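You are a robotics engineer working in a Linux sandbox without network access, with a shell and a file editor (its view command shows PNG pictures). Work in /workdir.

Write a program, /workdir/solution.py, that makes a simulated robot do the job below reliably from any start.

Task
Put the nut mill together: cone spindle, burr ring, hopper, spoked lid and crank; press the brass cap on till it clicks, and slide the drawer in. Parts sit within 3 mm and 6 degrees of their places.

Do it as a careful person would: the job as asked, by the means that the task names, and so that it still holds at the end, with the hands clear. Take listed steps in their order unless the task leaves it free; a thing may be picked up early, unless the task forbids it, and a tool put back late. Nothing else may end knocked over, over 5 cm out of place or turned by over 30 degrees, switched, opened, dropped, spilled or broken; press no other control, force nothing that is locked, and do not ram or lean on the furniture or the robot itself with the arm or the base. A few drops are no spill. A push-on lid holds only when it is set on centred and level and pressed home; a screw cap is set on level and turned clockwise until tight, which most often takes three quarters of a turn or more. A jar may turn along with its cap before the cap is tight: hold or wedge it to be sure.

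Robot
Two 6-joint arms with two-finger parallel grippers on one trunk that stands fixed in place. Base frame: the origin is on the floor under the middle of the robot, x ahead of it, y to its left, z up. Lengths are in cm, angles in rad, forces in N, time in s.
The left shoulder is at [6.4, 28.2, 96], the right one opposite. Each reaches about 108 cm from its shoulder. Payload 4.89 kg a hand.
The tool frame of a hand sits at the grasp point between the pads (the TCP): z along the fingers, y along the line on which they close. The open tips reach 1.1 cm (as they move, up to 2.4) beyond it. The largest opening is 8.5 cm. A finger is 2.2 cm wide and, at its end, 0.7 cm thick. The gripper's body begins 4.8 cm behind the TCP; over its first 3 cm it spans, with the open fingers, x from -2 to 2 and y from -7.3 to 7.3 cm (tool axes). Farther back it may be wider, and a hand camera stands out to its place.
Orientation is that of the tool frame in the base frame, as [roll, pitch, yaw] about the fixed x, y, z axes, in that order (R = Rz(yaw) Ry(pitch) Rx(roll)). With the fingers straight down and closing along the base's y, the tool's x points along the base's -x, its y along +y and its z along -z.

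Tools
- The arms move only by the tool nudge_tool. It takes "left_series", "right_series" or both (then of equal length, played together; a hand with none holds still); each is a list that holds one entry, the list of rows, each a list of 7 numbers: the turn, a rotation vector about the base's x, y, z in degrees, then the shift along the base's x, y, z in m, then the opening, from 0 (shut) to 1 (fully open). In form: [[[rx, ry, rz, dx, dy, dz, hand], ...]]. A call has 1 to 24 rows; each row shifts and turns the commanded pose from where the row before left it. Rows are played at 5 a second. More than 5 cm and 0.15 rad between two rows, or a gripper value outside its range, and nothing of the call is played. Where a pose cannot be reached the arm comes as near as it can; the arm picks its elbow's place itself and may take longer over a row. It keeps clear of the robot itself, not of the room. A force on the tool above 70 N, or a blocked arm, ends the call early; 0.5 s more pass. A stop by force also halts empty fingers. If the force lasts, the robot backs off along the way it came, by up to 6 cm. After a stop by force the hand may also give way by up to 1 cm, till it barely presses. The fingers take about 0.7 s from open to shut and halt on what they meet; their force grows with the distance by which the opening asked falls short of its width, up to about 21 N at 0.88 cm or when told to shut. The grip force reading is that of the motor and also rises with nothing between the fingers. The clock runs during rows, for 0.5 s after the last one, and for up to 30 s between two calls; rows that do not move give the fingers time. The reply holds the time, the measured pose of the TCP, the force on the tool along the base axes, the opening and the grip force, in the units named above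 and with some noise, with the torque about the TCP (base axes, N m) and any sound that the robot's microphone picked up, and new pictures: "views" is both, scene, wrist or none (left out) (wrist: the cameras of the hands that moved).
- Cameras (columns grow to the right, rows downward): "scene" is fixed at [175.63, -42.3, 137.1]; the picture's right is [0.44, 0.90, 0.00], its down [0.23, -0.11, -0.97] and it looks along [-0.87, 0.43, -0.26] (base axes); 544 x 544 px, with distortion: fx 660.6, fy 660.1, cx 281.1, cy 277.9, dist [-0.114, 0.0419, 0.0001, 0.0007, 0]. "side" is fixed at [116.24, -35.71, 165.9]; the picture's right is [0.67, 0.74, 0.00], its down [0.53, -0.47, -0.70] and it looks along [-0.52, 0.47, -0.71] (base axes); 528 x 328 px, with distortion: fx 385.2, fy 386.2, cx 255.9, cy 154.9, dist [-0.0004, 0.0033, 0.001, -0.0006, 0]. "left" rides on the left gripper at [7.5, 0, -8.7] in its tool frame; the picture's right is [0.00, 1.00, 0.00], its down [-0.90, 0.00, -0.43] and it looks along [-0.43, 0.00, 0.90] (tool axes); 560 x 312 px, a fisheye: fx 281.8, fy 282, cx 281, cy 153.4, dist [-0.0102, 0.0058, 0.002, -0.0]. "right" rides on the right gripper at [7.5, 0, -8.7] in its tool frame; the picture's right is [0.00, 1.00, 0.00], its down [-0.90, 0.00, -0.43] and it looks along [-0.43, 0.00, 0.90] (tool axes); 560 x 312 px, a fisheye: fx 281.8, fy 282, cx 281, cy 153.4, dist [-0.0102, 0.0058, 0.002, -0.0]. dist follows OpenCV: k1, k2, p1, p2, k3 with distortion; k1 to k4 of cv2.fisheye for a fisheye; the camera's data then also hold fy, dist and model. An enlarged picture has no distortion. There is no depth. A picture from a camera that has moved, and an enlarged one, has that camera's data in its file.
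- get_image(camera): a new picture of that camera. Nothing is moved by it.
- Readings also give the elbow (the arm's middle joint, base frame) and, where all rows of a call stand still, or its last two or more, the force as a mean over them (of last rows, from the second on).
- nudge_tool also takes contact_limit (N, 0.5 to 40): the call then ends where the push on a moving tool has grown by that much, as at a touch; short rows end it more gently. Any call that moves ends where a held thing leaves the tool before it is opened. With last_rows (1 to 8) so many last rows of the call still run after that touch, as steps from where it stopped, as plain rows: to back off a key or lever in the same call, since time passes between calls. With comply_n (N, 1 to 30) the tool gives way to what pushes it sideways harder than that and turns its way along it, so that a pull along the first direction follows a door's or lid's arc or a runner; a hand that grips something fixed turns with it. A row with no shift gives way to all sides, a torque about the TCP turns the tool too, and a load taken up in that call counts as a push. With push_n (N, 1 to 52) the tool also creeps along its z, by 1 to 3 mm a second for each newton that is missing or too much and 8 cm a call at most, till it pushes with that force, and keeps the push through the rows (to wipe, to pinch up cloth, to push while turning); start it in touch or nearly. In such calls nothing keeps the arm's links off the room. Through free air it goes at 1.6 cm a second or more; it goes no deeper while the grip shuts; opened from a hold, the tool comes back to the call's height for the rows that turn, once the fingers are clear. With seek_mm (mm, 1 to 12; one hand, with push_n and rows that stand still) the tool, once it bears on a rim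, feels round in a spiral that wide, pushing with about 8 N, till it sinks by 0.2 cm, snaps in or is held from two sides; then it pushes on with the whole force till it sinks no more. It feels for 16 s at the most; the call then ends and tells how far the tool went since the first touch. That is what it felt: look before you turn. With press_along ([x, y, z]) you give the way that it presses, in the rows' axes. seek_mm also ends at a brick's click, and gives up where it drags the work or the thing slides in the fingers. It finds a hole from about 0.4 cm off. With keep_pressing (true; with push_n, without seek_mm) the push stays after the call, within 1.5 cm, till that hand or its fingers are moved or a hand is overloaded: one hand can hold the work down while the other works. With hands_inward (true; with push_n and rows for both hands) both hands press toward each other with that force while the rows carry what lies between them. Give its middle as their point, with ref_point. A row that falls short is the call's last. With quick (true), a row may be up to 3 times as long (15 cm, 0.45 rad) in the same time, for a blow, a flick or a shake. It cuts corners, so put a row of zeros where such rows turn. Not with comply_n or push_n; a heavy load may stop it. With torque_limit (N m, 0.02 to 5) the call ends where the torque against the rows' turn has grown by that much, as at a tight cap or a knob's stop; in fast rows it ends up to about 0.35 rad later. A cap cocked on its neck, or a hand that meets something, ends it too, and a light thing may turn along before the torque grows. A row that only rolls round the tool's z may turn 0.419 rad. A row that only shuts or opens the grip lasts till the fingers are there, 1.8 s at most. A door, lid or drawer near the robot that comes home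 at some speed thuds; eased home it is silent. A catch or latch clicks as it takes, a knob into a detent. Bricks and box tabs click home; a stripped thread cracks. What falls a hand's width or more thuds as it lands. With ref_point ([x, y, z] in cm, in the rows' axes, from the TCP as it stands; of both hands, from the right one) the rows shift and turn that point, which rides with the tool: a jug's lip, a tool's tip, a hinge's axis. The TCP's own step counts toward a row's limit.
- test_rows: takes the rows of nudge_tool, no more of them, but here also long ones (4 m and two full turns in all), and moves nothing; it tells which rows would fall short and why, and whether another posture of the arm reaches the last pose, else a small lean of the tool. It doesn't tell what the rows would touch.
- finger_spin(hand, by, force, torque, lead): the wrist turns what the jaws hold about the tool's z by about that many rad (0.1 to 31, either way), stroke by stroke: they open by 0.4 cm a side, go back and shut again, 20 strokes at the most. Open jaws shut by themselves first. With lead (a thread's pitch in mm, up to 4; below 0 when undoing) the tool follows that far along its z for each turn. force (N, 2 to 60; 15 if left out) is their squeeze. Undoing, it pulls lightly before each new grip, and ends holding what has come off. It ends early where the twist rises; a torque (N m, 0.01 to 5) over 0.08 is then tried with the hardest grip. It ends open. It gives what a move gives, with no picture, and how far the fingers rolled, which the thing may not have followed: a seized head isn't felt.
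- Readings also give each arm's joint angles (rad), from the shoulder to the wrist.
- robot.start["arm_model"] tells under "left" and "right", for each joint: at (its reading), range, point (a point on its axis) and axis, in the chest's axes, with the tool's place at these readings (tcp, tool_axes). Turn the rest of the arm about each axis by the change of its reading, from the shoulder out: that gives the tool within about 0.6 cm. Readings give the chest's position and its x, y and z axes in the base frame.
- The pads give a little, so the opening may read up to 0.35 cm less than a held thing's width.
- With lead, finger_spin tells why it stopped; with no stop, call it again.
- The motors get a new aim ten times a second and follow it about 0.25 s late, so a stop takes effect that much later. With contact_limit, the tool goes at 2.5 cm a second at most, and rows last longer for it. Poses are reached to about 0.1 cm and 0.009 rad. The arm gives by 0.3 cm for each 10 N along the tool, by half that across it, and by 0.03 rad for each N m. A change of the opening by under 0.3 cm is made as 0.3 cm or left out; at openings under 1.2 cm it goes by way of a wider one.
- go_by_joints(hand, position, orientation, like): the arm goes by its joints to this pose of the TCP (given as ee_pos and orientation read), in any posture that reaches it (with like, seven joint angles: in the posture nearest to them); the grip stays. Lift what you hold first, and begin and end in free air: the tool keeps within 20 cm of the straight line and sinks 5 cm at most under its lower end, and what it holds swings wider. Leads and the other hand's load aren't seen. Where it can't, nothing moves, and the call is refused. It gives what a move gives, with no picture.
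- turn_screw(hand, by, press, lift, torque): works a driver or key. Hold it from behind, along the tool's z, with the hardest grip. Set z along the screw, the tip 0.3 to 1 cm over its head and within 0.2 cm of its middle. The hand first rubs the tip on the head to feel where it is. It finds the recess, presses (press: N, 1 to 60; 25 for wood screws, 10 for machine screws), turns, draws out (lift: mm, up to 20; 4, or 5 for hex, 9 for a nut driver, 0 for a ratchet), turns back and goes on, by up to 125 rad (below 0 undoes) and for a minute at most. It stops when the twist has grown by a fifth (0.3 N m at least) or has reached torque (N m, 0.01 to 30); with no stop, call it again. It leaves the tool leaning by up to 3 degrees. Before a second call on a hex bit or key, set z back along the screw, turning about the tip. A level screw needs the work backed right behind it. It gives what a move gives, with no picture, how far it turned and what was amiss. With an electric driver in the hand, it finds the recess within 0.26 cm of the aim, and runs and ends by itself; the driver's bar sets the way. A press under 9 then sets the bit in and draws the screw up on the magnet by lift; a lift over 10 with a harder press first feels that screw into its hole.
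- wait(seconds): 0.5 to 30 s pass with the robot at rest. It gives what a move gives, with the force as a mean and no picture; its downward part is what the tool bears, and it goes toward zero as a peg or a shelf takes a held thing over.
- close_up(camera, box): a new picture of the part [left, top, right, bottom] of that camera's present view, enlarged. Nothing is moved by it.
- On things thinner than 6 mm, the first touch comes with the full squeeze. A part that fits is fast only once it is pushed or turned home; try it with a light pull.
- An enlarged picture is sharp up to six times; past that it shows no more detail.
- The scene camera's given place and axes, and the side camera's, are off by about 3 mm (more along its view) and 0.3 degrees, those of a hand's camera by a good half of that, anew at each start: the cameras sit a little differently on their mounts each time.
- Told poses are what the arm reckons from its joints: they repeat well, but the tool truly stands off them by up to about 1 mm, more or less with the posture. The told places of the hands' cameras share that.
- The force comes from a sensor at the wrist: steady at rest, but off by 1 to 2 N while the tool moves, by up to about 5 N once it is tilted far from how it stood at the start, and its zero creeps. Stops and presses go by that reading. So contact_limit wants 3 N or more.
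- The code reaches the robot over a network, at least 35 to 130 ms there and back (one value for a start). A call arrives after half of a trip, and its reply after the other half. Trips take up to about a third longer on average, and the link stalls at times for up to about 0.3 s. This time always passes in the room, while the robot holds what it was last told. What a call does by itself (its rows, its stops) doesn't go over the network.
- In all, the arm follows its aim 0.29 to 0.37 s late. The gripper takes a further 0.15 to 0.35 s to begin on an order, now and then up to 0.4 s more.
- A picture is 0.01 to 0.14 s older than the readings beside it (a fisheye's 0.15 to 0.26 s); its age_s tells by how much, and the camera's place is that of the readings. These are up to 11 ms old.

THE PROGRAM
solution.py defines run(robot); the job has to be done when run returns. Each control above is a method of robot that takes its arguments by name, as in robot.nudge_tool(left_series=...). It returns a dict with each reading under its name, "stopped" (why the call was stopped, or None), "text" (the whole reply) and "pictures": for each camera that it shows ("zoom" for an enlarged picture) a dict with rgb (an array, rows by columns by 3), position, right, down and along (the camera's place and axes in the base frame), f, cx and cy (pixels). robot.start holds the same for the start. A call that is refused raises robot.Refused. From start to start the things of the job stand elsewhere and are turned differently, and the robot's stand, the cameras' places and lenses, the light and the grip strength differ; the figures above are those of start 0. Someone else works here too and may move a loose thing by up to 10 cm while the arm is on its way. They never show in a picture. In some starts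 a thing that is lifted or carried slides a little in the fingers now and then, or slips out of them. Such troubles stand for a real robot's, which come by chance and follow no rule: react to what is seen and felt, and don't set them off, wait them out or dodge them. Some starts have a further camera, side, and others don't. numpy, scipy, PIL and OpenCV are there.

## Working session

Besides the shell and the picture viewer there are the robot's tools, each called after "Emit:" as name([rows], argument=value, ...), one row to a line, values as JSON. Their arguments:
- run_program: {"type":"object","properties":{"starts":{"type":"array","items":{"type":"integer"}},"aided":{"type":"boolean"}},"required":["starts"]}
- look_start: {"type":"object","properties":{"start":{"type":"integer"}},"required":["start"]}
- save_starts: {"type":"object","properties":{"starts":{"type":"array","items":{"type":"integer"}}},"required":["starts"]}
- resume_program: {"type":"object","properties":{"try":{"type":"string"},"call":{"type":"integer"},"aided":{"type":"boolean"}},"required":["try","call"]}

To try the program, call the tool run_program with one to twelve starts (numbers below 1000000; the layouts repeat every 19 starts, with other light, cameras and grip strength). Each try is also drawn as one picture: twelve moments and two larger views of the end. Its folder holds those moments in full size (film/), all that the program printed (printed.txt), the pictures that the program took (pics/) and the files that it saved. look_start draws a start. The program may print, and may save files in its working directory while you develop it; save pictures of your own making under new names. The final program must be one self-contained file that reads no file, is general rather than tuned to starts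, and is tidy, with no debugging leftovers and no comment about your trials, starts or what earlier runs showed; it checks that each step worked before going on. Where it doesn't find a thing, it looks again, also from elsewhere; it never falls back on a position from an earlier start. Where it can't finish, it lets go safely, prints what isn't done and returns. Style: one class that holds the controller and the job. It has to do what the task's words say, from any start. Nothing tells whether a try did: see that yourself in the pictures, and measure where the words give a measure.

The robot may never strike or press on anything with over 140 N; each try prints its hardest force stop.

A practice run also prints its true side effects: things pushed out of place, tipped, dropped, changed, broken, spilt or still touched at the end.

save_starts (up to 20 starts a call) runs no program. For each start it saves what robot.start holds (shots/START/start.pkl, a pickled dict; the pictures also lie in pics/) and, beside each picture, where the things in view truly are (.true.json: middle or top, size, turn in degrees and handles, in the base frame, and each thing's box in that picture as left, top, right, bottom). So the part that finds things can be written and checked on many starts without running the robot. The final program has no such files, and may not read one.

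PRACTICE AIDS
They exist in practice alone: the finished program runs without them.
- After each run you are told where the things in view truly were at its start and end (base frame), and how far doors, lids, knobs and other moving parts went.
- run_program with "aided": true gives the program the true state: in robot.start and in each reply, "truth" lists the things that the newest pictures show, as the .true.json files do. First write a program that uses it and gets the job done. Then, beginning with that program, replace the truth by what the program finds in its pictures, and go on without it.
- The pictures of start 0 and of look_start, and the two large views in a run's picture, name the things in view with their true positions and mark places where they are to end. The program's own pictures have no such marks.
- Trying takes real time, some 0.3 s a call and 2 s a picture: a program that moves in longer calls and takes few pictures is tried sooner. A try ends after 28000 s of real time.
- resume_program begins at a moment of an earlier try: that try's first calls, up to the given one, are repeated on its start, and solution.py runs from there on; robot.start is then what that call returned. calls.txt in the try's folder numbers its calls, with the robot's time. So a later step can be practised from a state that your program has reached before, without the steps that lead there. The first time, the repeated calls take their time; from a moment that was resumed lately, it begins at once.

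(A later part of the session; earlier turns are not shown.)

```bash
cd /workdir; ls; wc -l src/*.py; cat mk.sh; cat dev.sh
```

```text
dev
dev.sh
mk.sh
pics
runs
shots
solution.py
src
src_c10
src_c11
src_c12
src_c13
src_c14
src_c4
src_c5
src_c7
src_c8
src_c9
start0
tools
  343 src/a_geometry.py
  319 src/b_vision.py
  127 src/c_arm.py
 1174 src/d_job.py
 1963 total
#!/bin/bash
cat "$@" > /workdir/solution.py
#!/bin/bash
cd /workdir; cat src/a_geometry.py src/b_vision.py src/c_arm.py src/d_job.py dev/trace.py "$@" > solution.py; python3 -c "exec(open('solution.py').read())"
```

```bash
cd /workdir; cat src/d_job.py
```

```text
# ---------------------------------------------------------------- the job

# width: of the part between the pads. opening: on the way in and out. spots: (bearing in the
# part's frame, ahead, aside) of the grip. heights: of the pads' lowest corner, the best first.
# tilts: the cost of each tilt of the hand. frame: in which all this is given.
Grip = namedtuple("Grip", "width opening spots heights tilts frame", defaults=[np.eye(4)])
# place: in the case's frame. way: out of the seat. depth: how far out it first touches.
# clear: how far out it is free to move sideways. guide: the part it is lined up on.
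Seat = namedtuple("Seat", "place yaws way depth clear guide")
Plan = namedtuple("Plan", "hand grip hold goal cost")


def tilts_near(best):
    return {tilt: ((tilt - best) / 22) ** 2 for tilt in (-25, -12, 0, 12, 25, 35, 45, 60)}


def flipped(height):
    return shift(z=height) @ turn(y=180)


ROUND, SQUARE = range(0, 360, 15), range(0, 360, 90)
CENTRED = [(about, 0, 0) for about in ROUND]
CLEAR_OF_LUGS = [(about, 0, 0) for about in ROUND if 40 < about % 180 < 140]
ON_THE_TOP_PLATE = [(about, 0, aside) for about in (90, 270) for aside in (-4.35, 4.35)]
ON_THE_RIM = [(about, 0, aside) for about in ROUND for aside in (-4.78, 4.78)]
GRIPS = {
    "case": Grip(3.5, 5.3, ON_THE_TOP_PLATE, [7.5], tilts_near(0)),
    "spindle": Grip(1.2, 3.6, CENTRED, [8.3], tilts_near(25)),
    "ring": Grip(5.15, 7.0, CLEAR_OF_LUGS, [1.35], tilts_near(35)),
    "hopper": Grip(0.35, 2.2, ON_THE_RIM, [4.45], tilts_near(5)),
    "lid": Grip(2.6, 4.4, CENTRED, [1.3], tilts_near(25)),
    "crank": Grip(2.4, 4.0, CENTRED[2:-1], [0.18, 0.5], tilts_near(20)),
    "cap": Grip(2.1, 3.8, CENTRED, [0.25], tilts_near(25)),
    "drawer": Grip(7.2, 8.5, [(180, -x, 0) for x in (0.8, 2.4, 2.8)], [1.7], {25: 0, 30: 0.2}),
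}
ASTRIDE_KNOB = Grip(3.2, 3.2, [(0, 8.4, 0), (180, -8.4, 0)], [1.2], tilts_near(35))
ON_THE_CAP = Grip(0.0, 0.0, CENTRED, [2.2], tilts_near(0))

# A part that has fallen is turned upright, by way of its side if it is upside down.
STEEP = {tilt: (abs(tilt) / 65) ** 4 for tilt in (-90, -65, -55, -45, -30, 0, 30, 45, 55, 65, 90)}
LYING_SPINDLE = Grip(1.2, 2.6, CENTRED, [6.3, 4.8, 7.8], {45: 0.5, 55: 0.0, 65: 0.5, 75: 2.0})
ANYHOW = {tilt: ((tilt - 90) / 40) ** 2 for tilt in range(45, 136, 15)}
FROM_BELOW = {
    "ring": Grip(5.15, 7.0, CLEAR_OF_LUGS, [0.3], STEEP, flipped(2.4)),
    "hopper": Grip(6.06, 7.8, CENTRED, [4.3], STEEP, flipped(5.5)),
    "cap": Grip(2.1, 3.8, CENTRED, [0.2], STEEP, flipped(1.82)),
}
ACROSS_ITS_ENDS = {
    "ring": Grip(2.4, 3.8, CENTRED[::12], [1.2], tilts_near(0)),
    "cap": Grip(1.82, 3.2, CENTRED[::12], [-0.6], tilts_near(0)),
}
# The cap is small enough to turn into line with the pads, from whichever side they take it.
FROM_ANY_SIDE = Grip(2.2, 3.2, CENTRED, [-0.65], dict.fromkeys((-45, -20, 0, 20, 35, 50, 65), 6))
ON_ITS_SIDE = {
    "spindle": [turn(y=96.8)], "hopper": [turn(y=66)], "cap": [turn(y=90)],
    "ring": [turn(y=90) @ turn(z=roll) for roll in (0, -35, 35)],
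    "crank": [turn(z=90 * side) @ turn(y=3) @ turn(x=75 * side) for side in (1, -1)],
}
PROPPED = {"spindle": (25, 50, 70), "ring": (25, 55, 125, 155), "hopper": (20, 40, 140, 160),
           "lid": (20, 40), "crank": (20, 40), "cap": (30, 60, 120, 150), "drawer": (15, 30)}
LEANING = {"spindle": [turn(y=angle) for angle in (15, 25, 35, 45, 80)]}

SEATS = {
    "spindle": Seat(shift(z=5.13), SQUARE, UP, 1.35, 4.6, "case"),
    "ring": Seat(shift(z=7.3), (0, 180), UP, 1.2, 12.2, "case"),
    "hopper": Seat(shift(z=8.5), ROUND, UP, 1.2, 11.0, "ring"),
    "lid": Seat(shift(z=13.25), ROUND, UP, 5.15, 6.3, "spindle"),
    "crank": Seat(shift(z=16.1), SQUARE, UP, 2.3, 3.4, "spindle"),
    "cap": Seat(shift(z=17.52), ROUND, UP, 0.8, 2.0, "spindle"),
    "drawer": Seat(shift(5.2, 0, 1.14), (0,), np.array([1.0, 0, 0]), 5.9, 6.4, "case"),
}
IN_THE_BLOCK = shift(z=0.5)
DRAWER_HOME = shift(0.6, 0, 0.97)
DRAWER_LANE = np.array([(x, y, z) for x in np.arange(7, 20.1, 1) for y in np.arange(-5, 5.1, 1)
                        for z in (1, 3) if x < 18.1 or z > 2 > abs(y)])

YAWS = {"case": range(0, 180, 5), "hopper": [0], "lid": range(0, 120, 6),
        "drawer": range(0, 360, 4), "crank": range(0, 360, 4), "block": range(0, 90, 6),
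        "ring": range(0, 180, 15), "cap": [0], "spindle": range(0, 90, 15)}
SURVEY_PLACES = {"left": ((1, 42), (5, 26), (-4, 10)), "right": ((-2, -28), (3, -12), (-0.5, 4))}
RISK_ALLOWED = 7.0
SURELY_THERE = 0.64
SETBACKS_ALLOWED = 12


def hold_for(grip, spot, height, tilt):
    """The tool's pose in the part's frame."""
    about, ahead, aside = spot
    tip, turned = tip_reach(grip.width), hand_turn(0, tilt)
    across = np.interp(tilt, (-60, -40, -25, 25, 40, 60), (0, 0.5, 0.5, -0.5, -0.5, 0))
    bite = apply(turned, (across, 0, tip - np.interp(abs(tilt), (55, 75), (0.3, 1.0))))
    lowest = apply(turned, [(-1.1, 0, tip), (1.1, 0, tip)])[:, 2].min()
    return grip.frame @ turn(z=about) @ shift(ahead - bite[0], aside, height - lowest) @ turned


def holds_on(grip, pose):
    """All holds of a grip, each drawn up a little if a fingertip would meet the counter, and
    their costs."""
    ways = list(product(grip.spots, grip.heights, grip.tilts))
    holds = np.array([hold_for(grip, *way) for way in ways])
    outside = grip.width / 2 + 0.7
    tips = [(x, y, tip_reach(grip.width), 0) for x in (-1.1, 1.1) for y in (-outside, outside)]
    lowest = carried(pose @ holds, np.array(tips))[..., 2].min(axis=1)
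    holds[:, :3, 3] += np.outer(np.clip(COUNTER + 0.12 - lowest, 0, 0.5), pose[2, :3])
    return holds, np.array([1.5 * grip.heights.index(z) + grip.tilts[tilt] for _, z, tilt in ways])


def turning_grips(name, pose):
    """The grip by which a part that lies so is turned over, and others by which it is moved."""
    if name == "spindle":
        return [LYING_SPINDLE._replace(tilts=ANYHOW)]
    if lean(pose) > 135 and name in FROM_BELOW:
        return [FROM_BELOW[name]]
    spots = CENTRED if name == "ring" else GRIPS[name].spots
    grips = [GRIPS[name]._replace(tilts=STEEP, spots=spots)]
    if lean(pose) > 30 and name in ACROSS_ITS_ENDS:
        uppermost = shift(*middle_of(SHAPES[name])) @ turn(z=bearing(pose[2]))
        grips.append(ACROSS_ITS_ENDS[name]._replace(frame=uppermost @ turn(y=90) @ turn(z=90)))
    return grips


def rests(name, leaning=False):
    """The ways in which a part can lie, each with the yaws that tell apart how it is turned."""
    ways = [(turn(), YAWS[name])]
    ways += [(turn(y=180), YAWS[name])] if name in FROM_BELOW else []
    tipped = ON_ITS_SIDE.get(name, []) + (LEANING.get(name, []) if leaning else [])
    ways += [(turned, range(0, 360, 6)) for turned in tipped]
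    return [(laid(SHAPES[name], turned), yaws) for turned, yaws in ways]


def a_dozen(yaws):
    return yaws[::max(1, len(yaws) // 12)]


def overlap(body, others, gap=0.0):
    """Whether the (model, pose) body comes nearer than `gap` to one of the others."""
    return any(distance(*a, apply(b[1], b[0].edges[:, :3]), gap).min() < gap
               for other in others for a, b in ((body, other), (other, body)))


def from_afar(name, pose, views, others):
    """Fits a part that stands upright on the counter to the nearest of the views."""
    return fit(SHAPES[name], pose, nearest(views, pose), (0.2, 0.2, 0, 0, 0, 3), None, others)


class Setback(Exception):
    """A step went wrong and has to be tried again."""


class MillAssembler:
    def __init__(self, robot):
        self.robot = robot
        self.readings = dict(robot.start)
        self.heard = ""
        self.hand = "right"
        self.aim = self.tool()
        self.opening = FULL_OPENING
        self.camera_error = {}
        self.parts = {}
        self.clutter = cKDTree(np.zeros((1, 3)))
        self.work_area = None
        self.mounted = []
        self.disturbed = set()
        self.last_seen = {}
        self.tried = {}
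        self.put_at = {}
        self.drawer_shut = False
        self.held = None
        self.grip = None
        self.in_hand = np.eye(4)
        self.taken_from = np.eye(4)
        self.taken_by = np.eye(4)

    # ------------------------------------------------------------ moving

    def tool(self):
        pose = shift(*self.readings[self.hand + "_ee_pos"])
        angles = self.readings[self.hand + "_orientation"]
        pose[:3, :3] = Rotation.from_euler("xyz", angles).as_matrix()
        return pose

    def finger_gap(self):
        return self.readings[self.hand + "_opening"]

    def play(self, tools, **options):
        """Leads the working hand through the poses. Returns why it was stopped, if it was."""
        while len(tools):
            tools = [*straight(self.hand, self.aim, tools[0], 4.5, 8.0), *tools[1:]]
            batch, tools = tools[:24], tools[24:]
            rows = [[*turn_between(a, b), *(b - a)[:3, 3] / 100, self.opening / FULL_OPENING]
                    for a, b in zip([self.aim, *batch], batch)]
            series = {self.hand + "_series": [np.array(rows).tolist()]}
            reply = self.robot.nudge_tool(**series, views="none", **options)
            self.readings.update(reply)
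            self.heard += str(reply.get("heard", ""))
            self.aim, stopped = batch[-1], reply["stopped"]
            self.keep_track(batch, stopped)
            if self.held and (self.finger_gap() < 0.12 or "left the tool" in str(stopped)):
                name, self.held = self.held, None
                del self.parts[name]
                self.last_seen[name] = self.tool() @ self.in_hand
                raise Setback(f"the {name} slipped out of the fingers")
            if stopped or np.linalg.norm((self.aim - batch[-1])[:3, 3]) > 3:
                return stopped or "the arm fell short"
        return None

    def keep_track(self, tools, stopped):
        """Draws the aim toward the measured pose. The arm comes to rest a little off each time,
        so one reading is only half believed."""
        now = self.tool()
        if stopped:
            self.aim = min(tools, key=lambda tool: np.linalg.norm(tool[:3, 3] - now[:3, 3]))
        off = now[:3, 3] - self.aim[:3, 3]
        share = 0.5 if np.linalg.norm(off) < 0.4 else 1.0
        place = self.aim[:3, 3] + share * off
        self.aim = turn(*share * turn_between(self.aim, now)) @ self.aim
        self.aim[:3, 3] = place

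    def move(self, goal, step=1.5):
        return self.play([*straight(self.hand, self.aim, goal, step), goal])

    def feel(self, goal, step=0.1, limit=4.0):
        """A slow move that ends at a touch."""
        return self.play(straight(self.hand, self.aim, goal, step), contact_limit=limit)

    def ease(self, goal, step=0.5):
        """A slow move on which nothing should be met."""
        if self.feel(goal, step, limit=6.0):
            raise Setback("the hand met something")

    def set_fingers(self, opening):
        self.opening = opening
        self.play([self.aim] * 4)

    def bodies(self, *without):
        return [(SHAPES[name], pose) for name, pose in self.parts.items() if name not in without]

    def clearance(self, hand, tools, balls, bodies, margin):
        """For each tool pose: the room to the arm's limits, the gap to each of the bodies and
        lastly to the counter, and each ball's gap to the clutter."""
        room, _, arm = posture(hand, tools)
        balls = np.concatenate([carried(tools, balls), arm], axis=1)
        centres, radii = balls[..., :3], balls[..., 3]
        gaps = [distance(*body, centres, radii.ravel() + margin) for body in bodies]
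        gaps = (np.array(gaps + [centres[..., 2] - COUNTER]) - radii).min(axis=2)
        return room, gaps, self.clutter.query(centres, distance_upper_bound=8)[0] - radii

    def risk(self, hand, tools, balls, bodies, margin=1.5, shunned=0):
        """For each tool pose, a cost for coming near things and limits; infinite past them.
        shunned: how many of the first bodies should not even be brushed."""
        if len(tools) > 3000:
            return np.concatenate([self.risk(hand, half, balls, bodies, margin, shunned)
                                   for half in np.array_split(tools, 2)])
        fine = (posture(hand, tools)[0] >= 0) & (tools[:, 2] @ [0, 0, -12, 1] > COUNTER + 4)
        costs = np.full(len(tools), np.inf)
        room, gaps, loose = self.clearance(hand, tools[fine], balls, bodies, margin)
        cost = (np.maximum(1 - gaps / margin, 0) ** 2).sum(axis=0)
        cost += 6 * (np.maximum(1 - gaps[:shunned] / 0.7, 0) ** 2).sum(axis=0)
        crowding = np.maximum(1 - loose / (margin + 0.5), 0) ** 2
        cost += 6 * crowding.max(axis=1) + 0.1 * crowding.sum(axis=1)
        cost += 2 * np.maximum(1 - room / 4, 0) ** 2
        cost += np.interp(gaps.min(axis=0), (-0.25, 0), (15, 0))
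        costs[fine] = np.where(gaps.min(axis=0) < -0.25, np.inf, cost)
        return costs

    def room_around(self, points, names):
        gaps = [distance(SHAPES[name], self.parts[name], points, 3) for name in names]
        return np.min(gaps + [self.clutter.query(points)[0]], axis=0)

    def hazard(self, name, points):
        """How bad a place it is for the part to come down under each of the points: on other
        things, behind the case, or outside the area that the parts show to be counter."""
        ground = points * [1, 1, 0] + (COUNTER + 0.5) * UP
        inside = np.array([cv2.pointPolygonTest(self.work_area, p[:2], True) for p in ground])
        room = self.room_around(ground, set(self.parts) - {name}) - radius_of(SHAPES[name])
        behind = ground[:, 0] - self.parts["case"][0, 3]
        return (2 * np.maximum(1 - inside / 5, 0) ** 2 + 2 * np.clip(1 - room / 4, 0, 1)
                + np.maximum(behind / 8, 0) ** 2)

    def strain(self, tools):
        """The cost of passing through each tool pose, and its gap to the nearest thing."""
        balls, fall = hand_balls(self.finger_gap()), 0.0
        if self.held:
            load = np.pad(apply(self.in_hand, SHAPES[self.held].skin), ((0, 0), (0, 1)))
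            balls, load = np.vstack([balls, load]), carried(tools, load)[..., :3]
            height = np.maximum(load[..., 2].min(axis=1) - COUNTER, 0)
            fall = height / 6 + (1 + height / 10) * self.hazard(self.held, load.mean(axis=1))
        room, gaps, loose = self.clearance(self.hand, tools, balls, self.bodies(self.held), 2.5)
        gap = np.min([*gaps[:-1], 2 * gaps[-1], loose.min(axis=1) - 0.5], axis=0)
        limits = 3 * np.maximum(1 - room / 3, 0) ** 2 + 500 * (room < 0)
        return 1 + fall + limits + 8 * np.maximum(2.5 - gap, 0) ** 3, gap

    def route(self, goal):
        """A short way to the goal that is clear of everything, and low if there is a load."""
        hand, start = self.hand, self.aim
        direct = straight(hand, start, goal)
        if self.strain(direct)[0].max() < 2:
            return direct
        ends = np.array([start[:3, 3], goal[:3, 3]])
        middle = ends.mean(axis=0)
< truncated lines 301-854 >
...EATS[part].place for part in earlier} | changed):
                if "crank" in earlier and "crank" not in changed:
                    del self.parts["crank"]
                cost = max(cost, self.plan_mount(name).cost)
                if name == "drawer":
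                    self.parts[name] = case @ SEATS[name].place
                    cost = max(cost, self.plan_push().cost)
            if cost > RISK_ALLOWED:
                steps.sort(key=lambda step: step != name)
                break
        return cost

    def choose_stand(self):
        """A plan to drag the case a little so that every part can be brought to it, the drawer
        too. None if it stands well enough as it is."""
        case = self.parts["case"]
        loose = [name for name in self.parts if name != "case"]
        steps = [name for name in SEATS if lean(self.parts[name]) < 30][::-1]
        walls = np.vstack([square(6.4, 0.7), square(6.1, 4), square(6.1, 8)])[:, :3]
        room = min(self.room_around(apply(case, walls), loose).min() - 0.2, 1.5)
        shifts = [(0, 0, 0)] + [*compass(2.5, 45), *compass(4.5, 45)]
        changes = sorted(((by, yaw) for by in shifts for yaw in range(-170, 180, 10)),
                         key=lambda c: np.linalg.norm(c[0]) + 0.3 * c[0][0] + abs(c[1]) / 10)
        options = []
        for change in changes:
            by, yaw = change
            way = [shift(*t * np.array(by)) @ case @ turn(z=t * yaw) for t in np.linspace(1, 0, 7)]
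            stays = change is changes[0]
            lane = self.room_around(apply(way[0], DRAWER_LANE), {"block"} & set(loose)).min()
            if lane < (0.7 if stays else 1.5):
                continue
            if min(self.room_around(apply(pose, walls), loose).min() for pose in way) < room:
                continue
            plan = None if stays else self.plan("case", GRIPS["case"], way[:1])
            cost = 0.0 if stays else plan.cost
            if cost <= RISK_ALLOWED:
                cost = self.foresee({"case": way[0]}, steps)
                options.append((cost, plan))
            if cost <= RISK_ALLOWED - (0 if stays else 1.5):
                break
        return min(options, key=lambda option: option[0], default=(0, None))[1]

    def drag_case(self, plan):
        """The case lags behind the hand as it turns, so it is measured on the way."""
        self.grasp("case", plan)
        with self.noting_setbacks():
            for _ in range(3):
                goal = plan.goal @ inverse(self.in_hand)
                self.play([*straight(self.hand, self.aim, goal, 0.3, 2.0), goal])
                pose = self.measure("case", self.view_of("case"), (0.5, 0.5, 0.1, 0, 0, 8))
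                self.in_hand = inverse(self.tool()) @ pose
                if np.linalg.norm(turn_between(pose, plan.goal)) < 1.5:
                    break
        self.held = "case"
        self.let_go()
        self.parts["case"] = upright(self.parts["case"])
        self.sight_case()

    def lookout(self, name, tool, back):
        """The tool's pose at the seat, drawn out and back to see past its load."""
        seat = SEATS[name]
        out = self.parts["case"][:3, :3] @ seat.way
        if name == "drawer":
            return shift(*(seat.clear + 2) * out + 3 * UP) @ tool
        return shift(*seat.clear * out - back * np.cross(UP, tool[:3, 1])) @ tool

    def best_lookout(self, name, tool):
        guide, balls = SEATS[name].guide, hand_balls(self.finger_gap())
        marks = apply(self.parts[guide], SHAPES[guide].edges[:, :3])
        marks = marks[marks[:, 2] > marks[:, 2].max() - 2.5]
        options = []
        for rank, back in enumerate([*range(2, 11), -2, -4]):
            stand = self.lookout(name, tool, back)
            load, eye = (SHAPES[name], stand @ self.in_hand), (stand @ CAMERA)[:3, 3]
            fingers = carried(stand[None], balls[:-7])[0]
            seen = [unhidden(marks + 0.5 * way, eye, [load], fingers) for way in np.eye(3) - 0.5]
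            in_view = np.abs(unit(apply(inverse(stand @ CAMERA), marks))[:, 1]) < 0.48
            cost = self.risk(self.hand, stand[None], balls, self.bodies(name))[0]
            options.append((cost + 0.1 * rank - 3 * np.mean(seen * in_view), rank, stand))
        return min(options)[2]

    def way_in(self, name, tool):
        seat = SEATS[name]
        out = self.parts["case"][:3, :3] @ seat.way
        tools = [shift(*out * d) @ tool for d in np.linspace(0, seat.clear, 4)]
        return tools + [self.lookout(name, tool, 6)]

    def goals(self, name):
        """The poses in which the part is seated."""
        seat, base = SEATS[name], self.parts["case"].copy()
        if seat.guide == "spindle":
            top = apply(self.parts["spindle"], (0, 0, 12.8))
            base = shift(*top[:2], base[2, 3]) @ turn(z=bearing(self.parts["spindle"][:3, 0]))
        elif seat.guide == "ring":
            base[:2, 3] = apply(self.parts["ring"], (0, 0, 2.4))[:2]
        return [base @ seat.place @ turn(z=yaw) for yaw in seat.yaws]

    def plan_seating(self, name, later=0.0):
        grip = LYING_SPINDLE if name == "spindle" and lean(self.parts[name]) > 30 else GRIPS[name]
        return self.plan(name, grip, self.goals(name), lambda tool: self.way_in(name, tool), later)

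    def plan_mount(self, name):
        """The crank has to point where it leaves room for the last steps."""
        if name != "crank":
            return self.plan_seating(name)
        steps = [step for step in ("drawer", "cap") if step in self.parts]
        risks = [[self.foresee({name: goal}, steps)] for goal in self.goals(name)]
        return self.plan_seating(name, np.clip(np.array(risks) - 3, 0, 50))

    def plan_push(self):
        return self.plan("drawer", ASTRIDE_KNOB, [self.parts["case"] @ shift(x=-1.3) @ DRAWER_HOME])

    def sight_spindle(self):
        """Measures the spindle's top, which has some play and may have turned."""
        view = self.zoom(apply(self.parts["spindle"] @ shift(z=12.9), compass(1.4, 45)))
        for spread in (0.2, 0.06):
            top = self.parts["spindle"] @ shift(z=12.4)
            self.sight_mill("spindle", view, (spread, spread, 0.03, 0.3, 0.3, 90 * spread), top)

    def line_up(self, name, goal):
        """Holds the load next to its seat and measures both. Returns the pose that seats it."""
        guide = SEATS[name].guide
        for _ in range(3):
            self.travel(self.best_lookout(name, goal @ inverse(self.in_hand)))
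            self.measure_load()
            if guide == "spindle":
                self.sight_spindle()
            else:
                self.sight_case()
            if guide == "ring":
                self.sight_mill("ring", self.view_of("ring"), (0.06, 0.06, 0.02, 0, 0, 1))
            balls = hand_balls(self.finger_gap()) - [0, 0, 0, 0.3]
            others, options = self.bodies(name), []
            for pose in self.goals(name):
                way = np.array(self.way_in(name, pose @ inverse(self.in_hand))[:-1])
                swing = np.linalg.norm(turn_between(self.parts[name], pose))
                risk = self.risk(self.hand, way, balls, others).max()
                options.append((risk + swing / 10, swing, pose))
            cost, swing, goal = min(options, key=lambda option: option[0])
            if np.isfinite(cost) and swing < 12:
                return goal
        raise Setback(f"the {name} cannot be lined up with its seat")

    def make_room(self, name, cost):
        """Moves away a loose part that lies close to this one, if that lowers the cost of moving
        this one. Returns whether it did."""
        skin = apply(self.parts[name], SHAPES[name].skin)
        for other in sorted(set(SEATS) - {name, *self.mounted}):
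            if distance(SHAPES[other], self.parts[other], skin, 4).min() < 4:
                plan = self.plan_relay(other)
                with self.supposing({other: plan.goal}):
                    pays = max(plan.cost, self.plan_relay(name).cost) + 4 < cost
                if pays:
                    self.relay(other, plan)
                    return True
        return False

    def make_ready(self, name):
        """Moves a part or turns it over if it lies so that it cannot well be mounted."""
        for _ in range(6):
            lying = lean(self.parts[name]) > 30
            cost = np.inf if lying and name != "spindle" else self.plan_seating(name).cost
            if cost <= RISK_ALLOWED or (name == "spindle" and not lying):
                return
            relay = self.plan_relay(name)
            if min(cost, relay.cost) > 2.5 * RISK_ALLOWED and self.make_room(name, relay.cost):
                continue
            with self.supposing({name: relay.goal}):
                pays = max(relay.cost + 3, self.plan_seating(name).cost + 1) < cost
            if not pays and not (lying and np.isinf(cost)):
                return
            self.relay(name, relay)
        raise Setback(f"the {name} cannot be got into a good grip")

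    def mount(self, name):
        """Takes the part, lines it up with its seat, eases it in and lets go."""
        self.make_ready(name)
        seat, plan = SEATS[name], self.plan_mount(name)
        self.pick_up(name, plan)
        self.measure_load()
        goal = self.line_up(name, plan.goal)
        out = self.parts["case"][:3, :3] @ seat.way
        self.heard = ""
        try:
            for height in (seat.clear, seat.depth + 0.7, seat.depth + 0.4):
                self.ease(shift(*out * height) @ goal @ inverse(self.in_hand))
            if not self.insert(goal, out, 2.0 if name == "drawer" else 0.35):
                raise Setback(f"the {name} does not go in")
        except Setback:
            if self.held:
                self.feel(shift(*out * seat.clear) @ goal @ inverse(self.in_hand), 0.5, 10)
            raise
        if name == "cap":
            self.press()
            with self.noting_setbacks():
                self.centre_top()
        self.let_go()

    def clicked(self):
        return "snap" in self.heard or "click" in self.heard

    def press(self):
        for force in (10, 15, 22, 30):
            if not self.clicked():
                self.play([self.aim] * 8, push_n=force, press_along=[0, 0, -1])
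        self.move(shift(z=0.25) @ self.aim, 0.1)

    def centre_top(self):
        """The crank's weight leans the spindle to the end of its play, so the cap is drawn a
        little past the mill's axis, to the other side."""
        self.measure_load()
        self.sight_case()
        wanted = self.parts["case"][:2, 3] - 0.28 * self.parts["crank"][:2, 0]
        self.feel(shift(*wanted - self.parts["cap"][:2, 3]) @ self.aim, 0.05)

    def press_cap_home(self):
        """Presses on the cap's top with the shut fingers."""
        self.reach("cap", self.plan("cap", ON_THE_CAP, [self.parts["cap"]]))
        self.feel(shift(z=-1.5) @ self.aim)
        self.press()
        self.withdraw()

    def inspect(self, name, spread):
        """Measures the case and then a part on it, along the case's axes."""
        self.sight_case()
        frame = shift(*self.parts[name][:3, 3]) @ turn(z=bearing(self.parts["case"][:3, 0]))
        self.parts[name] = self.measure(name, self.view_of(name), spread, frame)

    def off_place(self, name, place):
        return inverse(self.parts["case"] @ place) @ self.parts[name]

    def seated(self, name):
        """Whether the part was last seen in its seat. Cap and drawer have yet to go home."""
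        off = self.off_place(name, SEATS[name].place)
        slack = {"cap": (0.5, 0.5, 1.0), "drawer": (5.0, 0.5, 0.5)}.get(name, (0.45, 0.45, 0.3))
        return (np.abs(off[:3, 3]) < slack).all() and lean(off) < 8

    def install(self, name):
        """Mounts a part until it is seen to sit in its place."""
        for _ in range(3):
            if not self.seated(name):
                self.mount(name)
                if name != "drawer":
                    self.inspect(name, (0.15, 0.15, 0.12, 1.5, 1.5, 2))
                if name == "lid":
                    self.sight_spindle()
        if not self.seated(name):
            raise Setback(f"the {name} does not sit in its place")
        if name == "cap" and not self.clicked():
            self.press_cap_home()
        self.mounted.append(name)

    def shut_drawer(self):
        """Pushes on the drawer's front, with a fingertip on either side of its knob."""
        for force in (6, 10, 15):
            self.reach("drawer", self.plan_push())
            home, out = self.parts["case"] @ DRAWER_HOME, self.parts["case"][:3, 0]
            left = (self.parts["drawer"] - home)[:3, 3] @ out
            self.feel(shift(*out * -(left + 2.2)) @ self.aim, 0.12, force)
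            tips = apply(self.tool(), [(x, 0, tip_reach(self.finger_gap())) for x in (-1, 1)])
            left = apply(inverse(home @ DRAWER_KNOB), tips)[:, 2].min()
            self.parts["drawer"] = shift(*out * left) @ home
            self.move(shift(*out * 0.8) @ self.aim, 0.4)
            self.withdraw()
            self.inspect("drawer", (0.1, 0.05, 0.02, 0, 0, 0.5))
            if self.off_place("drawer", DRAWER_HOME)[0, 3] < 0.2:
                self.drawer_shut = True
                return
        raise Setback("the drawer does not shut")

    def work(self):
        """Takes stock and does the steps that are left."""
        self.take_stock()
        if not self.mounted:
            self.find_front()
            for _ in range(3):
                plan = self.choose_stand()
                if plan is None:
                    break
                self.drag_case(plan)
        for name in SEATS:
            if name not in self.mounted:
                self.install(name)
        self.shut_drawer()

    def recover(self):
        """Draws an empty hand up. A load is put back where it was taken from, or if there is no
        way to that place, it is set down on what lies below it."""
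        if not self.held:
            self.feel(shift(z=5) @ self.aim, 0.5, 10)
        for _ in range(3):
            if self.held:
                with self.noting_setbacks():
                    self.put_back()
        if self.held:
            self.feel(shift(z=COUNTER - self.aim[2, 3]) @ self.aim, 0.3)
            self.let_go()

    @contextmanager
    def noting_setbacks(self):
        try:
            yield
        except (Setback, self.robot.Refused) as setback:
            print(f"Setback: {setback}.")

    def assemble(self):
        for _ in range(SETBACKS_ALLOWED):
            with self.noting_setbacks():
                self.work()
                break
            with self.noting_setbacks():
                self.recover()
        with self.noting_setbacks():
            self.park()
        if not self.drawer_shut:
            left = [f"mounting the {name}" for name in SEATS if name not in self.mounted]
            print("Not done:", ", ".join(left + ["shutting the drawer"]))


def run(robot):
    MillAssembler(robot).assemble()
```

```bash
cd /workdir; sed -n 298,580p src/d_job.py
```

```text
            return direct
        ends = np.array([start[:3, 3], goal[:3, 3]])
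        middle = ends.mean(axis=0)
        mill = self.parts["case"][:3, 3] if "case" in self.parts else middle
        rings = [mill + compass(*ring) for ring in ((4, 120), (11, 45), (16, 40), (22, 36))]
        places = np.vstack([ends, ends - [5, 0, 0], middle, middle + compass(10, 90), *rings,
                            (56, 25 * SIDE[hand], 0)])
        levels = [ends[:, 2].max(), *(ends[:, 2].min() + np.array([0, 4, 9, 16, 25]))]
        turns = between(hand, start, goal, (0, 0.5, 1))
        if not self.held and np.ptp(winding(hand, turns)) > 90:
            turns[1] = hand_turn(winding(hand, turns)[1], 0)
        stops = np.array([start, goal] + [shift(*([x, y, z] - tool[:3, 3])) @ tool for tool in turns
                                          for x, y, _ in places for z in levels])
        turned = np.r_[0, 1, np.repeat((0, 0.5, 1), len(places) * len(levels))]
        steps = np.c_[stops[:, :3, 3] / 3, turned * len(straight(hand, start, goal, 999))]
        legs = cheapest_way(steps, self.strain(stops)[0],
                            lambda i, j: self.strain(straight(hand, stops[i], stops[j]))[0].sum())
        return np.concatenate([straight(hand, stops[i], stops[j]) for i, j in legs])

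    def travel(self, goal):
        """Follows a route to the goal; slowly and by feel where it comes near something."""
        route = self.route(goal)
        room = posture(self.hand, route)[0]
        if room[2:].min(initial=0) < min(room[0], 0) - 1:
            raise Setback("there is no way within the arm's reach")
        near = self.strain(route)[1] < 1.2
        near[1:] |= near[:-1].copy()
        for part in np.split(np.arange(len(route)), np.flatnonzero(np.diff(near)) + 1):
            tools, caution = [*route[part], route[part[-1]]], {}
            if near[part[0]]:
                legs = zip([self.aim, *tools], tools)
                tools = np.concatenate([straight(self.hand, *leg, 0.5, 3) for leg in legs])
                caution = {"contact_limit": 8.0}
            if self.play(tools, **caution):
                raise Setback("the arm was stopped on its way")

    def park(self):
        self.travel(shift(38, 48 * SIDE[self.hand], 124) @ hand_turn(180, 0))

    def use(self, hand):
        """Makes this the working hand, with the other one out of its way."""
        if hand != self.hand:
            self.park()
            self.hand = hand
            self.aim = self.tool()
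            self.opening = min(self.finger_gap(), FULL_OPENING)

    # ------------------------------------------------------------ looking

    def picture(self, frame):
        """An enlarged view of that box of the working hand's camera."""
        self.readings.update(self.robot.close_up(camera=self.hand, box=frame))
        picture, tool = self.readings["pictures"]["zoom"], self.tool()
        camera = tool @ self.camera_error.get(self.hand, np.eye(4)) @ CAMERA
        axes = np.c_[picture["right"], picture["down"], picture["along"]]
        camera[:3, :3] = Rotation.from_matrix(axes).as_matrix()
        if self.held:
            self.parts[self.held] = tool @ self.in_hand
        return View(picture, camera, carried(tool[None], hand_balls(self.finger_gap()))[0])

    def zoom(self, points):
        """An enlarged view of the points, placed by a rough model of the fisheye."""
        lens = self.robot.start["pictures"][self.hand]
        size = np.array(lens["rgb"].shape[1::-1])
        local = apply(inverse(self.tool() @ CAMERA), points)
        angle = np.arctan2(np.linalg.norm(local[:, :2], axis=1), local[:, 2])
        pixels = [lens["cx"], lens["cy"]] + lens["f"] * angle[:, None] * unit(local[:, :2])
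        low, high = np.clip([pixels.min(axis=0), pixels.max(axis=0)], 0, size)
        half = np.clip(0.5 * (high - low).max() + 12, 47, size.min() / 2)
        middle = np.clip((low + high) / 2, half, size - half)
        return self.picture([int(round(v)) for v in (*(middle - half), *(middle + half))])

    def view_of(self, name):
        return self.zoom(apply(self.parts[name], SHAPES[name].edges[:, :3]))

    def calibrate(self):
        """Finds how far the camera is off its told place, from how it sees the fingers."""
        errors = []
        for opening in (2.0, 3.0, 4.2):
            self.set_fingers(opening)
            model, tool = pads(self.finger_gap(), tip_reach(self.finger_gap())), self.tool()
            view = self.zoom(apply(tool, model.edges[:, :3]))
            view.balls = view.balls[:0]
            found = fit(model, tool, [view], (0.18, 0.18, 0.18, 0, 0, 0))
            errors.append((inverse(found.pose) @ tool)[:3, 3] * (found.support > 0.5))
        self.camera_error[self.hand] = shift(*np.median(errors, axis=0))

    def survey(self):
        """Overlapping views from above, with one hand after the other."""
        views = []
        for hand in sorted(SIDE, key=lambda hand: hand == self.hand):
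            self.use(hand)
            places = SURVEY_PLACES[hand]
            for x, heading, tilt in ((52, 60, 25.5), (67, 60, 25.5), (82, 55, 25.5), (94, 30, 35)):
                places = places[::-1]
                for dx, y in places:
                    turned = hand_turn(-SIDE[hand] * heading, tilt)
                    tool = shift(x + dx, y, COUNTER + 40) @ turned @ shift(*-CAMERA[:3, 3])
                    if posture(hand, tool[None])[0][0] > 0:
                        self.travel(tool)
                        if hand not in self.camera_error:
                            self.calibrate()
                        if self.opening < FULL_OPENING:
                            self.set_fingers(FULL_OPENING)
                        views.append(self.picture([128, 0, 434, 306]))
        return views

    def find_case(self, views):
        """Forgets the loose parts and finds the case. What is mounted on it goes along."""
        model, before = SHAPES["case"], self.parts.get("case")
        layer = fuser([flatten(view, []) for view in views])
        leads, load = search(layer, model, np.eye(4), YAWS["case"], 3, before), {}
        if self.mounted:
            load = {name: inverse(before) @ self.parts[name] for name in self.mounted}
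            quarters = [round(bearing((inverse(pose) @ before)[:3, 0]) / 90) for pose in leads]
            leads = [before] + [pose @ turn(z=90 * n) for pose, n in zip(leads, quarters)]
        fits = [from_afar("case", pose, views, [(SHAPES[name], pose @ load[name]) for name in load])
                for pose in leads]
        case, support = min(fits, key=by_support)
        if support < 0.5:
            raise Setback("the case is not to be seen")
        self.parts = {"case": case, **{name: case @ load[name] for name in load}}

    def take_stock(self):
        """Finds the case, the loose parts and whatever else stands on the counter."""
        views = self.survey()
        self.last_seen.update(self.parts)
        self.find_case(views)
        flat_views = [flatten(view, self.bodies()) for view in views]
        layer = fuser(flat_views)
        for name in YAWS:
            if name not in (*self.parts, *self.disturbed, "spindle"):
                for pose in search(layer, SHAPES[name], np.eye(4), YAWS[name]):
                    found = from_afar(name, pose, views, self.bodies())
                    if found.support > 0.58 and not overlap((SHAPES[name], pose), self.bodies()):
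                        self.parts[name] = found.pose
                        break
        if "block" in self.parts and "spindle" not in self.disturbed:
            self.parts.setdefault("spindle", self.parts["block"] @ IN_THE_BLOCK)
        if self.work_area is None:
            points = [apply(pose, model.skin)[:, :2] for model, pose in self.bodies()]
            self.work_area = cv2.convexHull(np.float32(np.vstack(points)))
        points = raised_points(flat_views, layer)
        self.map_clutter(points)
        for name in SEATS:
            if name not in self.parts:
                self.find_lost(name, views, layer)
                self.map_clutter(points)

    def map_clutter(self, points):
        """What stands up from the counter and is not a known part is taken to be solid."""
        for model, pose in self.bodies():
            points = points[solid_distance(model.bounds, apply(inverse(pose), points)) > 1.5]
        columns = np.vstack([solid_things(points) - drop * UP for drop in range(13)])
        self.clutter = cKDTree(np.unique(columns[columns[:, 2] > COUNTER], axis=0))

    def match(self, name, pose, views, spread):
        """Fits a part that may lie in any way. Its colours count toward the support, and
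        standing in the counter or in another part counts against it."""
        model, others = SHAPES[name], self.bodies(name)
        frame = shift(*apply(pose, middle_of(model))) @ turn(z=bearing(pose[:3, 2]))
        found = fit(model, pose, views, spread, frame, others)
        if overlap((model, found.pose), others, -0.4):
            return Fit(found.pose, 0.0)
        paint = paint_likeness(model, found.pose, views, others)
        sunk = np.clip(COUNTER - 0.25 - apply(found.pose, model.skin)[:, 2].min(), 0, 1)
        return Fit(found.pose, found.support * (0.6 + 0.4 * paint) * (1 - sunk))

    def fallen(self, name, pose):
        """Where a part would come to rest if it sank straight down from that pose."""
        model, others = SHAPES[name], self.bodies(name)
        height = apply(pose, model.skin)[:, 2].min() - COUNTER
        way = raised(pose, *np.linspace(0, -height, int(abs(height) / 0.2) + 2))
        return next((pose for pose in way if overlap((model, pose), others, -0.1)), way[-1])

    def leads(self, name, layer):
        """Poses in which a lost part may be: on the counter, on something low, or in a seat."""
        model, last = SHAPES[name], self.last_seen.get(name)
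        leads = [pose for way in rests(name, True) for pose in search(layer, model, *way, 3, last)]
        leads += [self.fallen(name, shift(z=2.5) @ pose) for pose in leads
                  if overlap((model, pose), self.bodies(), -0.3)]
        if last is not None:
            leads.append(self.fallen(name, upright(last) if lean(last) < 25 else last))
        if name == self.next_part():
            leads.append(self.parts["case"] @ SEATS[name].place)
        if name == "spindle" and "block" in self.parts:
            leads.append(self.parts["block"] @ IN_THE_BLOCK)
        return leads

    def find_lost(self, name, views, layer):
        """Looks closely at the places where the part seems likeliest to lie."""
        model, tried, best = SHAPES[name], [], Fit(np.eye(4), 0.0)
        leads = [self.match(name, pose, nearest(views, pose), (0.2, 0.2, 0.1, 3, 3, 3))
                 for pose in self.leads(name, layer)]
        for pose, support in sorted(leads, key=by_support):
            if len(tried) == 4 or best.support > max(support + 0.05, SURELY_THERE):
                break
            place = apply(pose, middle_of(model))
            if all(np.linalg.norm((place - other)[:2]) > 2 for other in tried):
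                tried.append(place)
                best = min(best, self.examine(name, pose), key=by_support)
        if best.support < SURELY_THERE:
            raise Setback(f"the {name} is not to be seen")
        self.parts[name] = best.pose

    def examine(self, name, guess):
        """Looks at that place from several sides, and makes out how the part lies there."""
        model, others, views = SHAPES[name], self.bodies(name), []
        self.parts[name], place = guess, apply(guess, middle_of(model))
        rings = (7, 18), (12, 18), (8, 26), (14, 32)
        eyes = np.vstack([place + compass(radius, 30) + height * UP for radius, height in rings])
        seen = np.array([unhidden(apply(guess, model.skin), eye, others).mean() for eye in eyes])
        eyes = eyes[seen > 0.8 * seen.max()]
        while len(eyes) and len(views) < 3 and self.vantage(eyes, place):
            views.append(self.zoom(place + compass(radius_of(model) + 1.5, 45)))
            eyes = eyes[np.linalg.norm((eyes - views[-1].camera[:3, 3])[:, :2], axis=1) > 9]
        del self.parts[name]
        return self.make_out(name, guess, views) if views else Fit(guess, 0.0)

    def best_matches(self, name, seeds, views, spread, count):
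        fits = [self.match(name, seed, views, spread) for seed in seeds]
        return [pose for pose, _ in sorted(fits, key=by_support)[:count]]

    def verdict(self, name, poses, views):
        """The best of the poses. Its support is that in the middling view."""
        pose, = self.best_matches(name, poses, views, (0.1, 0.1, 0.1, 6, 4, 3), 1)
        fits = [self.match(name, pose, [view], (0.06, 0.06, 0.06, 0, 0, 0)) for view in views]
        return Fit(pose, np.median([found.support for found in fits]))

    def make_out(self, name, guess, views):
        """Fits the part in all the ways it can rest, and if none fits well, as if it leant on
        something."""
        model = SHAPES[name]
        spot = shift(*apply(guess, middle_of(model))[:2], COUNTER)
        resting = [spot @ turn(z=yaw) @ rest for rest, yaws in rests(name) for yaw in a_dozen(yaws)]
        rocked = [guess @ turn(*by) for by in [(0, 0, 0), *compass(10, 60)]]
        poses = self.best_matches(name, resting, views, (0.6, 0.6, 0.05, 0, 0, 8), 4)
        poses += self.best_matches(name, rocked, views, (0.4, 0.4, 0.3, 3, 3, 4), 2)
        found = self.verdict(name, poses, views)
        if found.support >= SURELY_THERE:
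            return found
        level = turn(z=bearing(guess[:3, 0]))
        poses = [self.fallen(name, shift(z=3) @ spot @ laid(model, turn(*by) @ level))
                 for angle in PROPPED[name] for by in compass(angle, 30)]
        poses = self.best_matches(name, poses, views, (0.6, 0.6, 0.4, 6, 6, 6), 8)
        poses = self.best_matches(name, poses, views, (0.2, 0.2, 0.2, 10, 6, 6), 2)
        poses = [pose @ turn(z=roll) for pose in poses for roll in a_dozen(YAWS[name])]
        poses = self.best_matches(name, poses, views, (0.1, 0.1, 0.1, 4, 2, 4), 3)
        return min(found, self.verdict(name, poses, views), key=by_support)

    def vantage(self, eyes, point):
        """Takes a hand's camera to the handiest of the places, with the point in its view.
        Returns whether one of them can be reached safely."""
        options = []
        tools = np.array([shift(*eye) @ hand_turn(heading, tilt) @ shift(*-CAMERA[:3, 3])
                          for eye in eyes for heading in ROUND for tilt in (0, 25, 45, 60)])
        seen = unit(np.array([apply(inverse(tool @ CAMERA), point) for tool in tools]))
        off = np.hypot(seen[:, 0] / 0.5, (seen[:, 1] + 0.1) / 0.25)
        tools, off = tools[off < 1], off[off < 1]
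        liking = 0.3 * off ** 2 + np.linalg.norm(tools[:, :3, 3] - point, axis=1) / 15
        for hand in SIDE:
            openings = FULL_OPENING, self.readings[hand + "_opening"]
            balls = np.vstack([hand_balls(opening) for opening in openings])
            cost = self.risk(hand, tools, balls + [0, 0, 0, 0.7], self.bodies(), 2.5)
            swing = winding(hand, tools) - winding(hand, self.aim[None])
            cost += liking + (np.abs(swing) / 150 if hand == self.hand else 1.5)
            options.append((cost.min(), hand, tools[cost.argmin()]))
        cost, hand, tool = min(options, key=lambda option: option[0])
        if cost > RISK_ALLOWED + 3:
            return False
        self.use(hand)
        self.travel(tool)
        if self.opening < FULL_OPENING:
            self.set_fingers(FULL_OPENING)
        return True

    def measure(self, name, view, spread, frame=None, slides=()):
        """Fits a part to the view, starting from where it is thought to be. A loose part that
        does not fit well there is looked for after each of the slides, and then farther off."""
        pose, model, others = self.parts[name], SHAPES[name], self.bodies(name)
        frame = shift(*pose[:3, 3]) if frame is None else frame
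        found = fit(model, pose, [view], spread, frame, others)
        for slide in slides:
```

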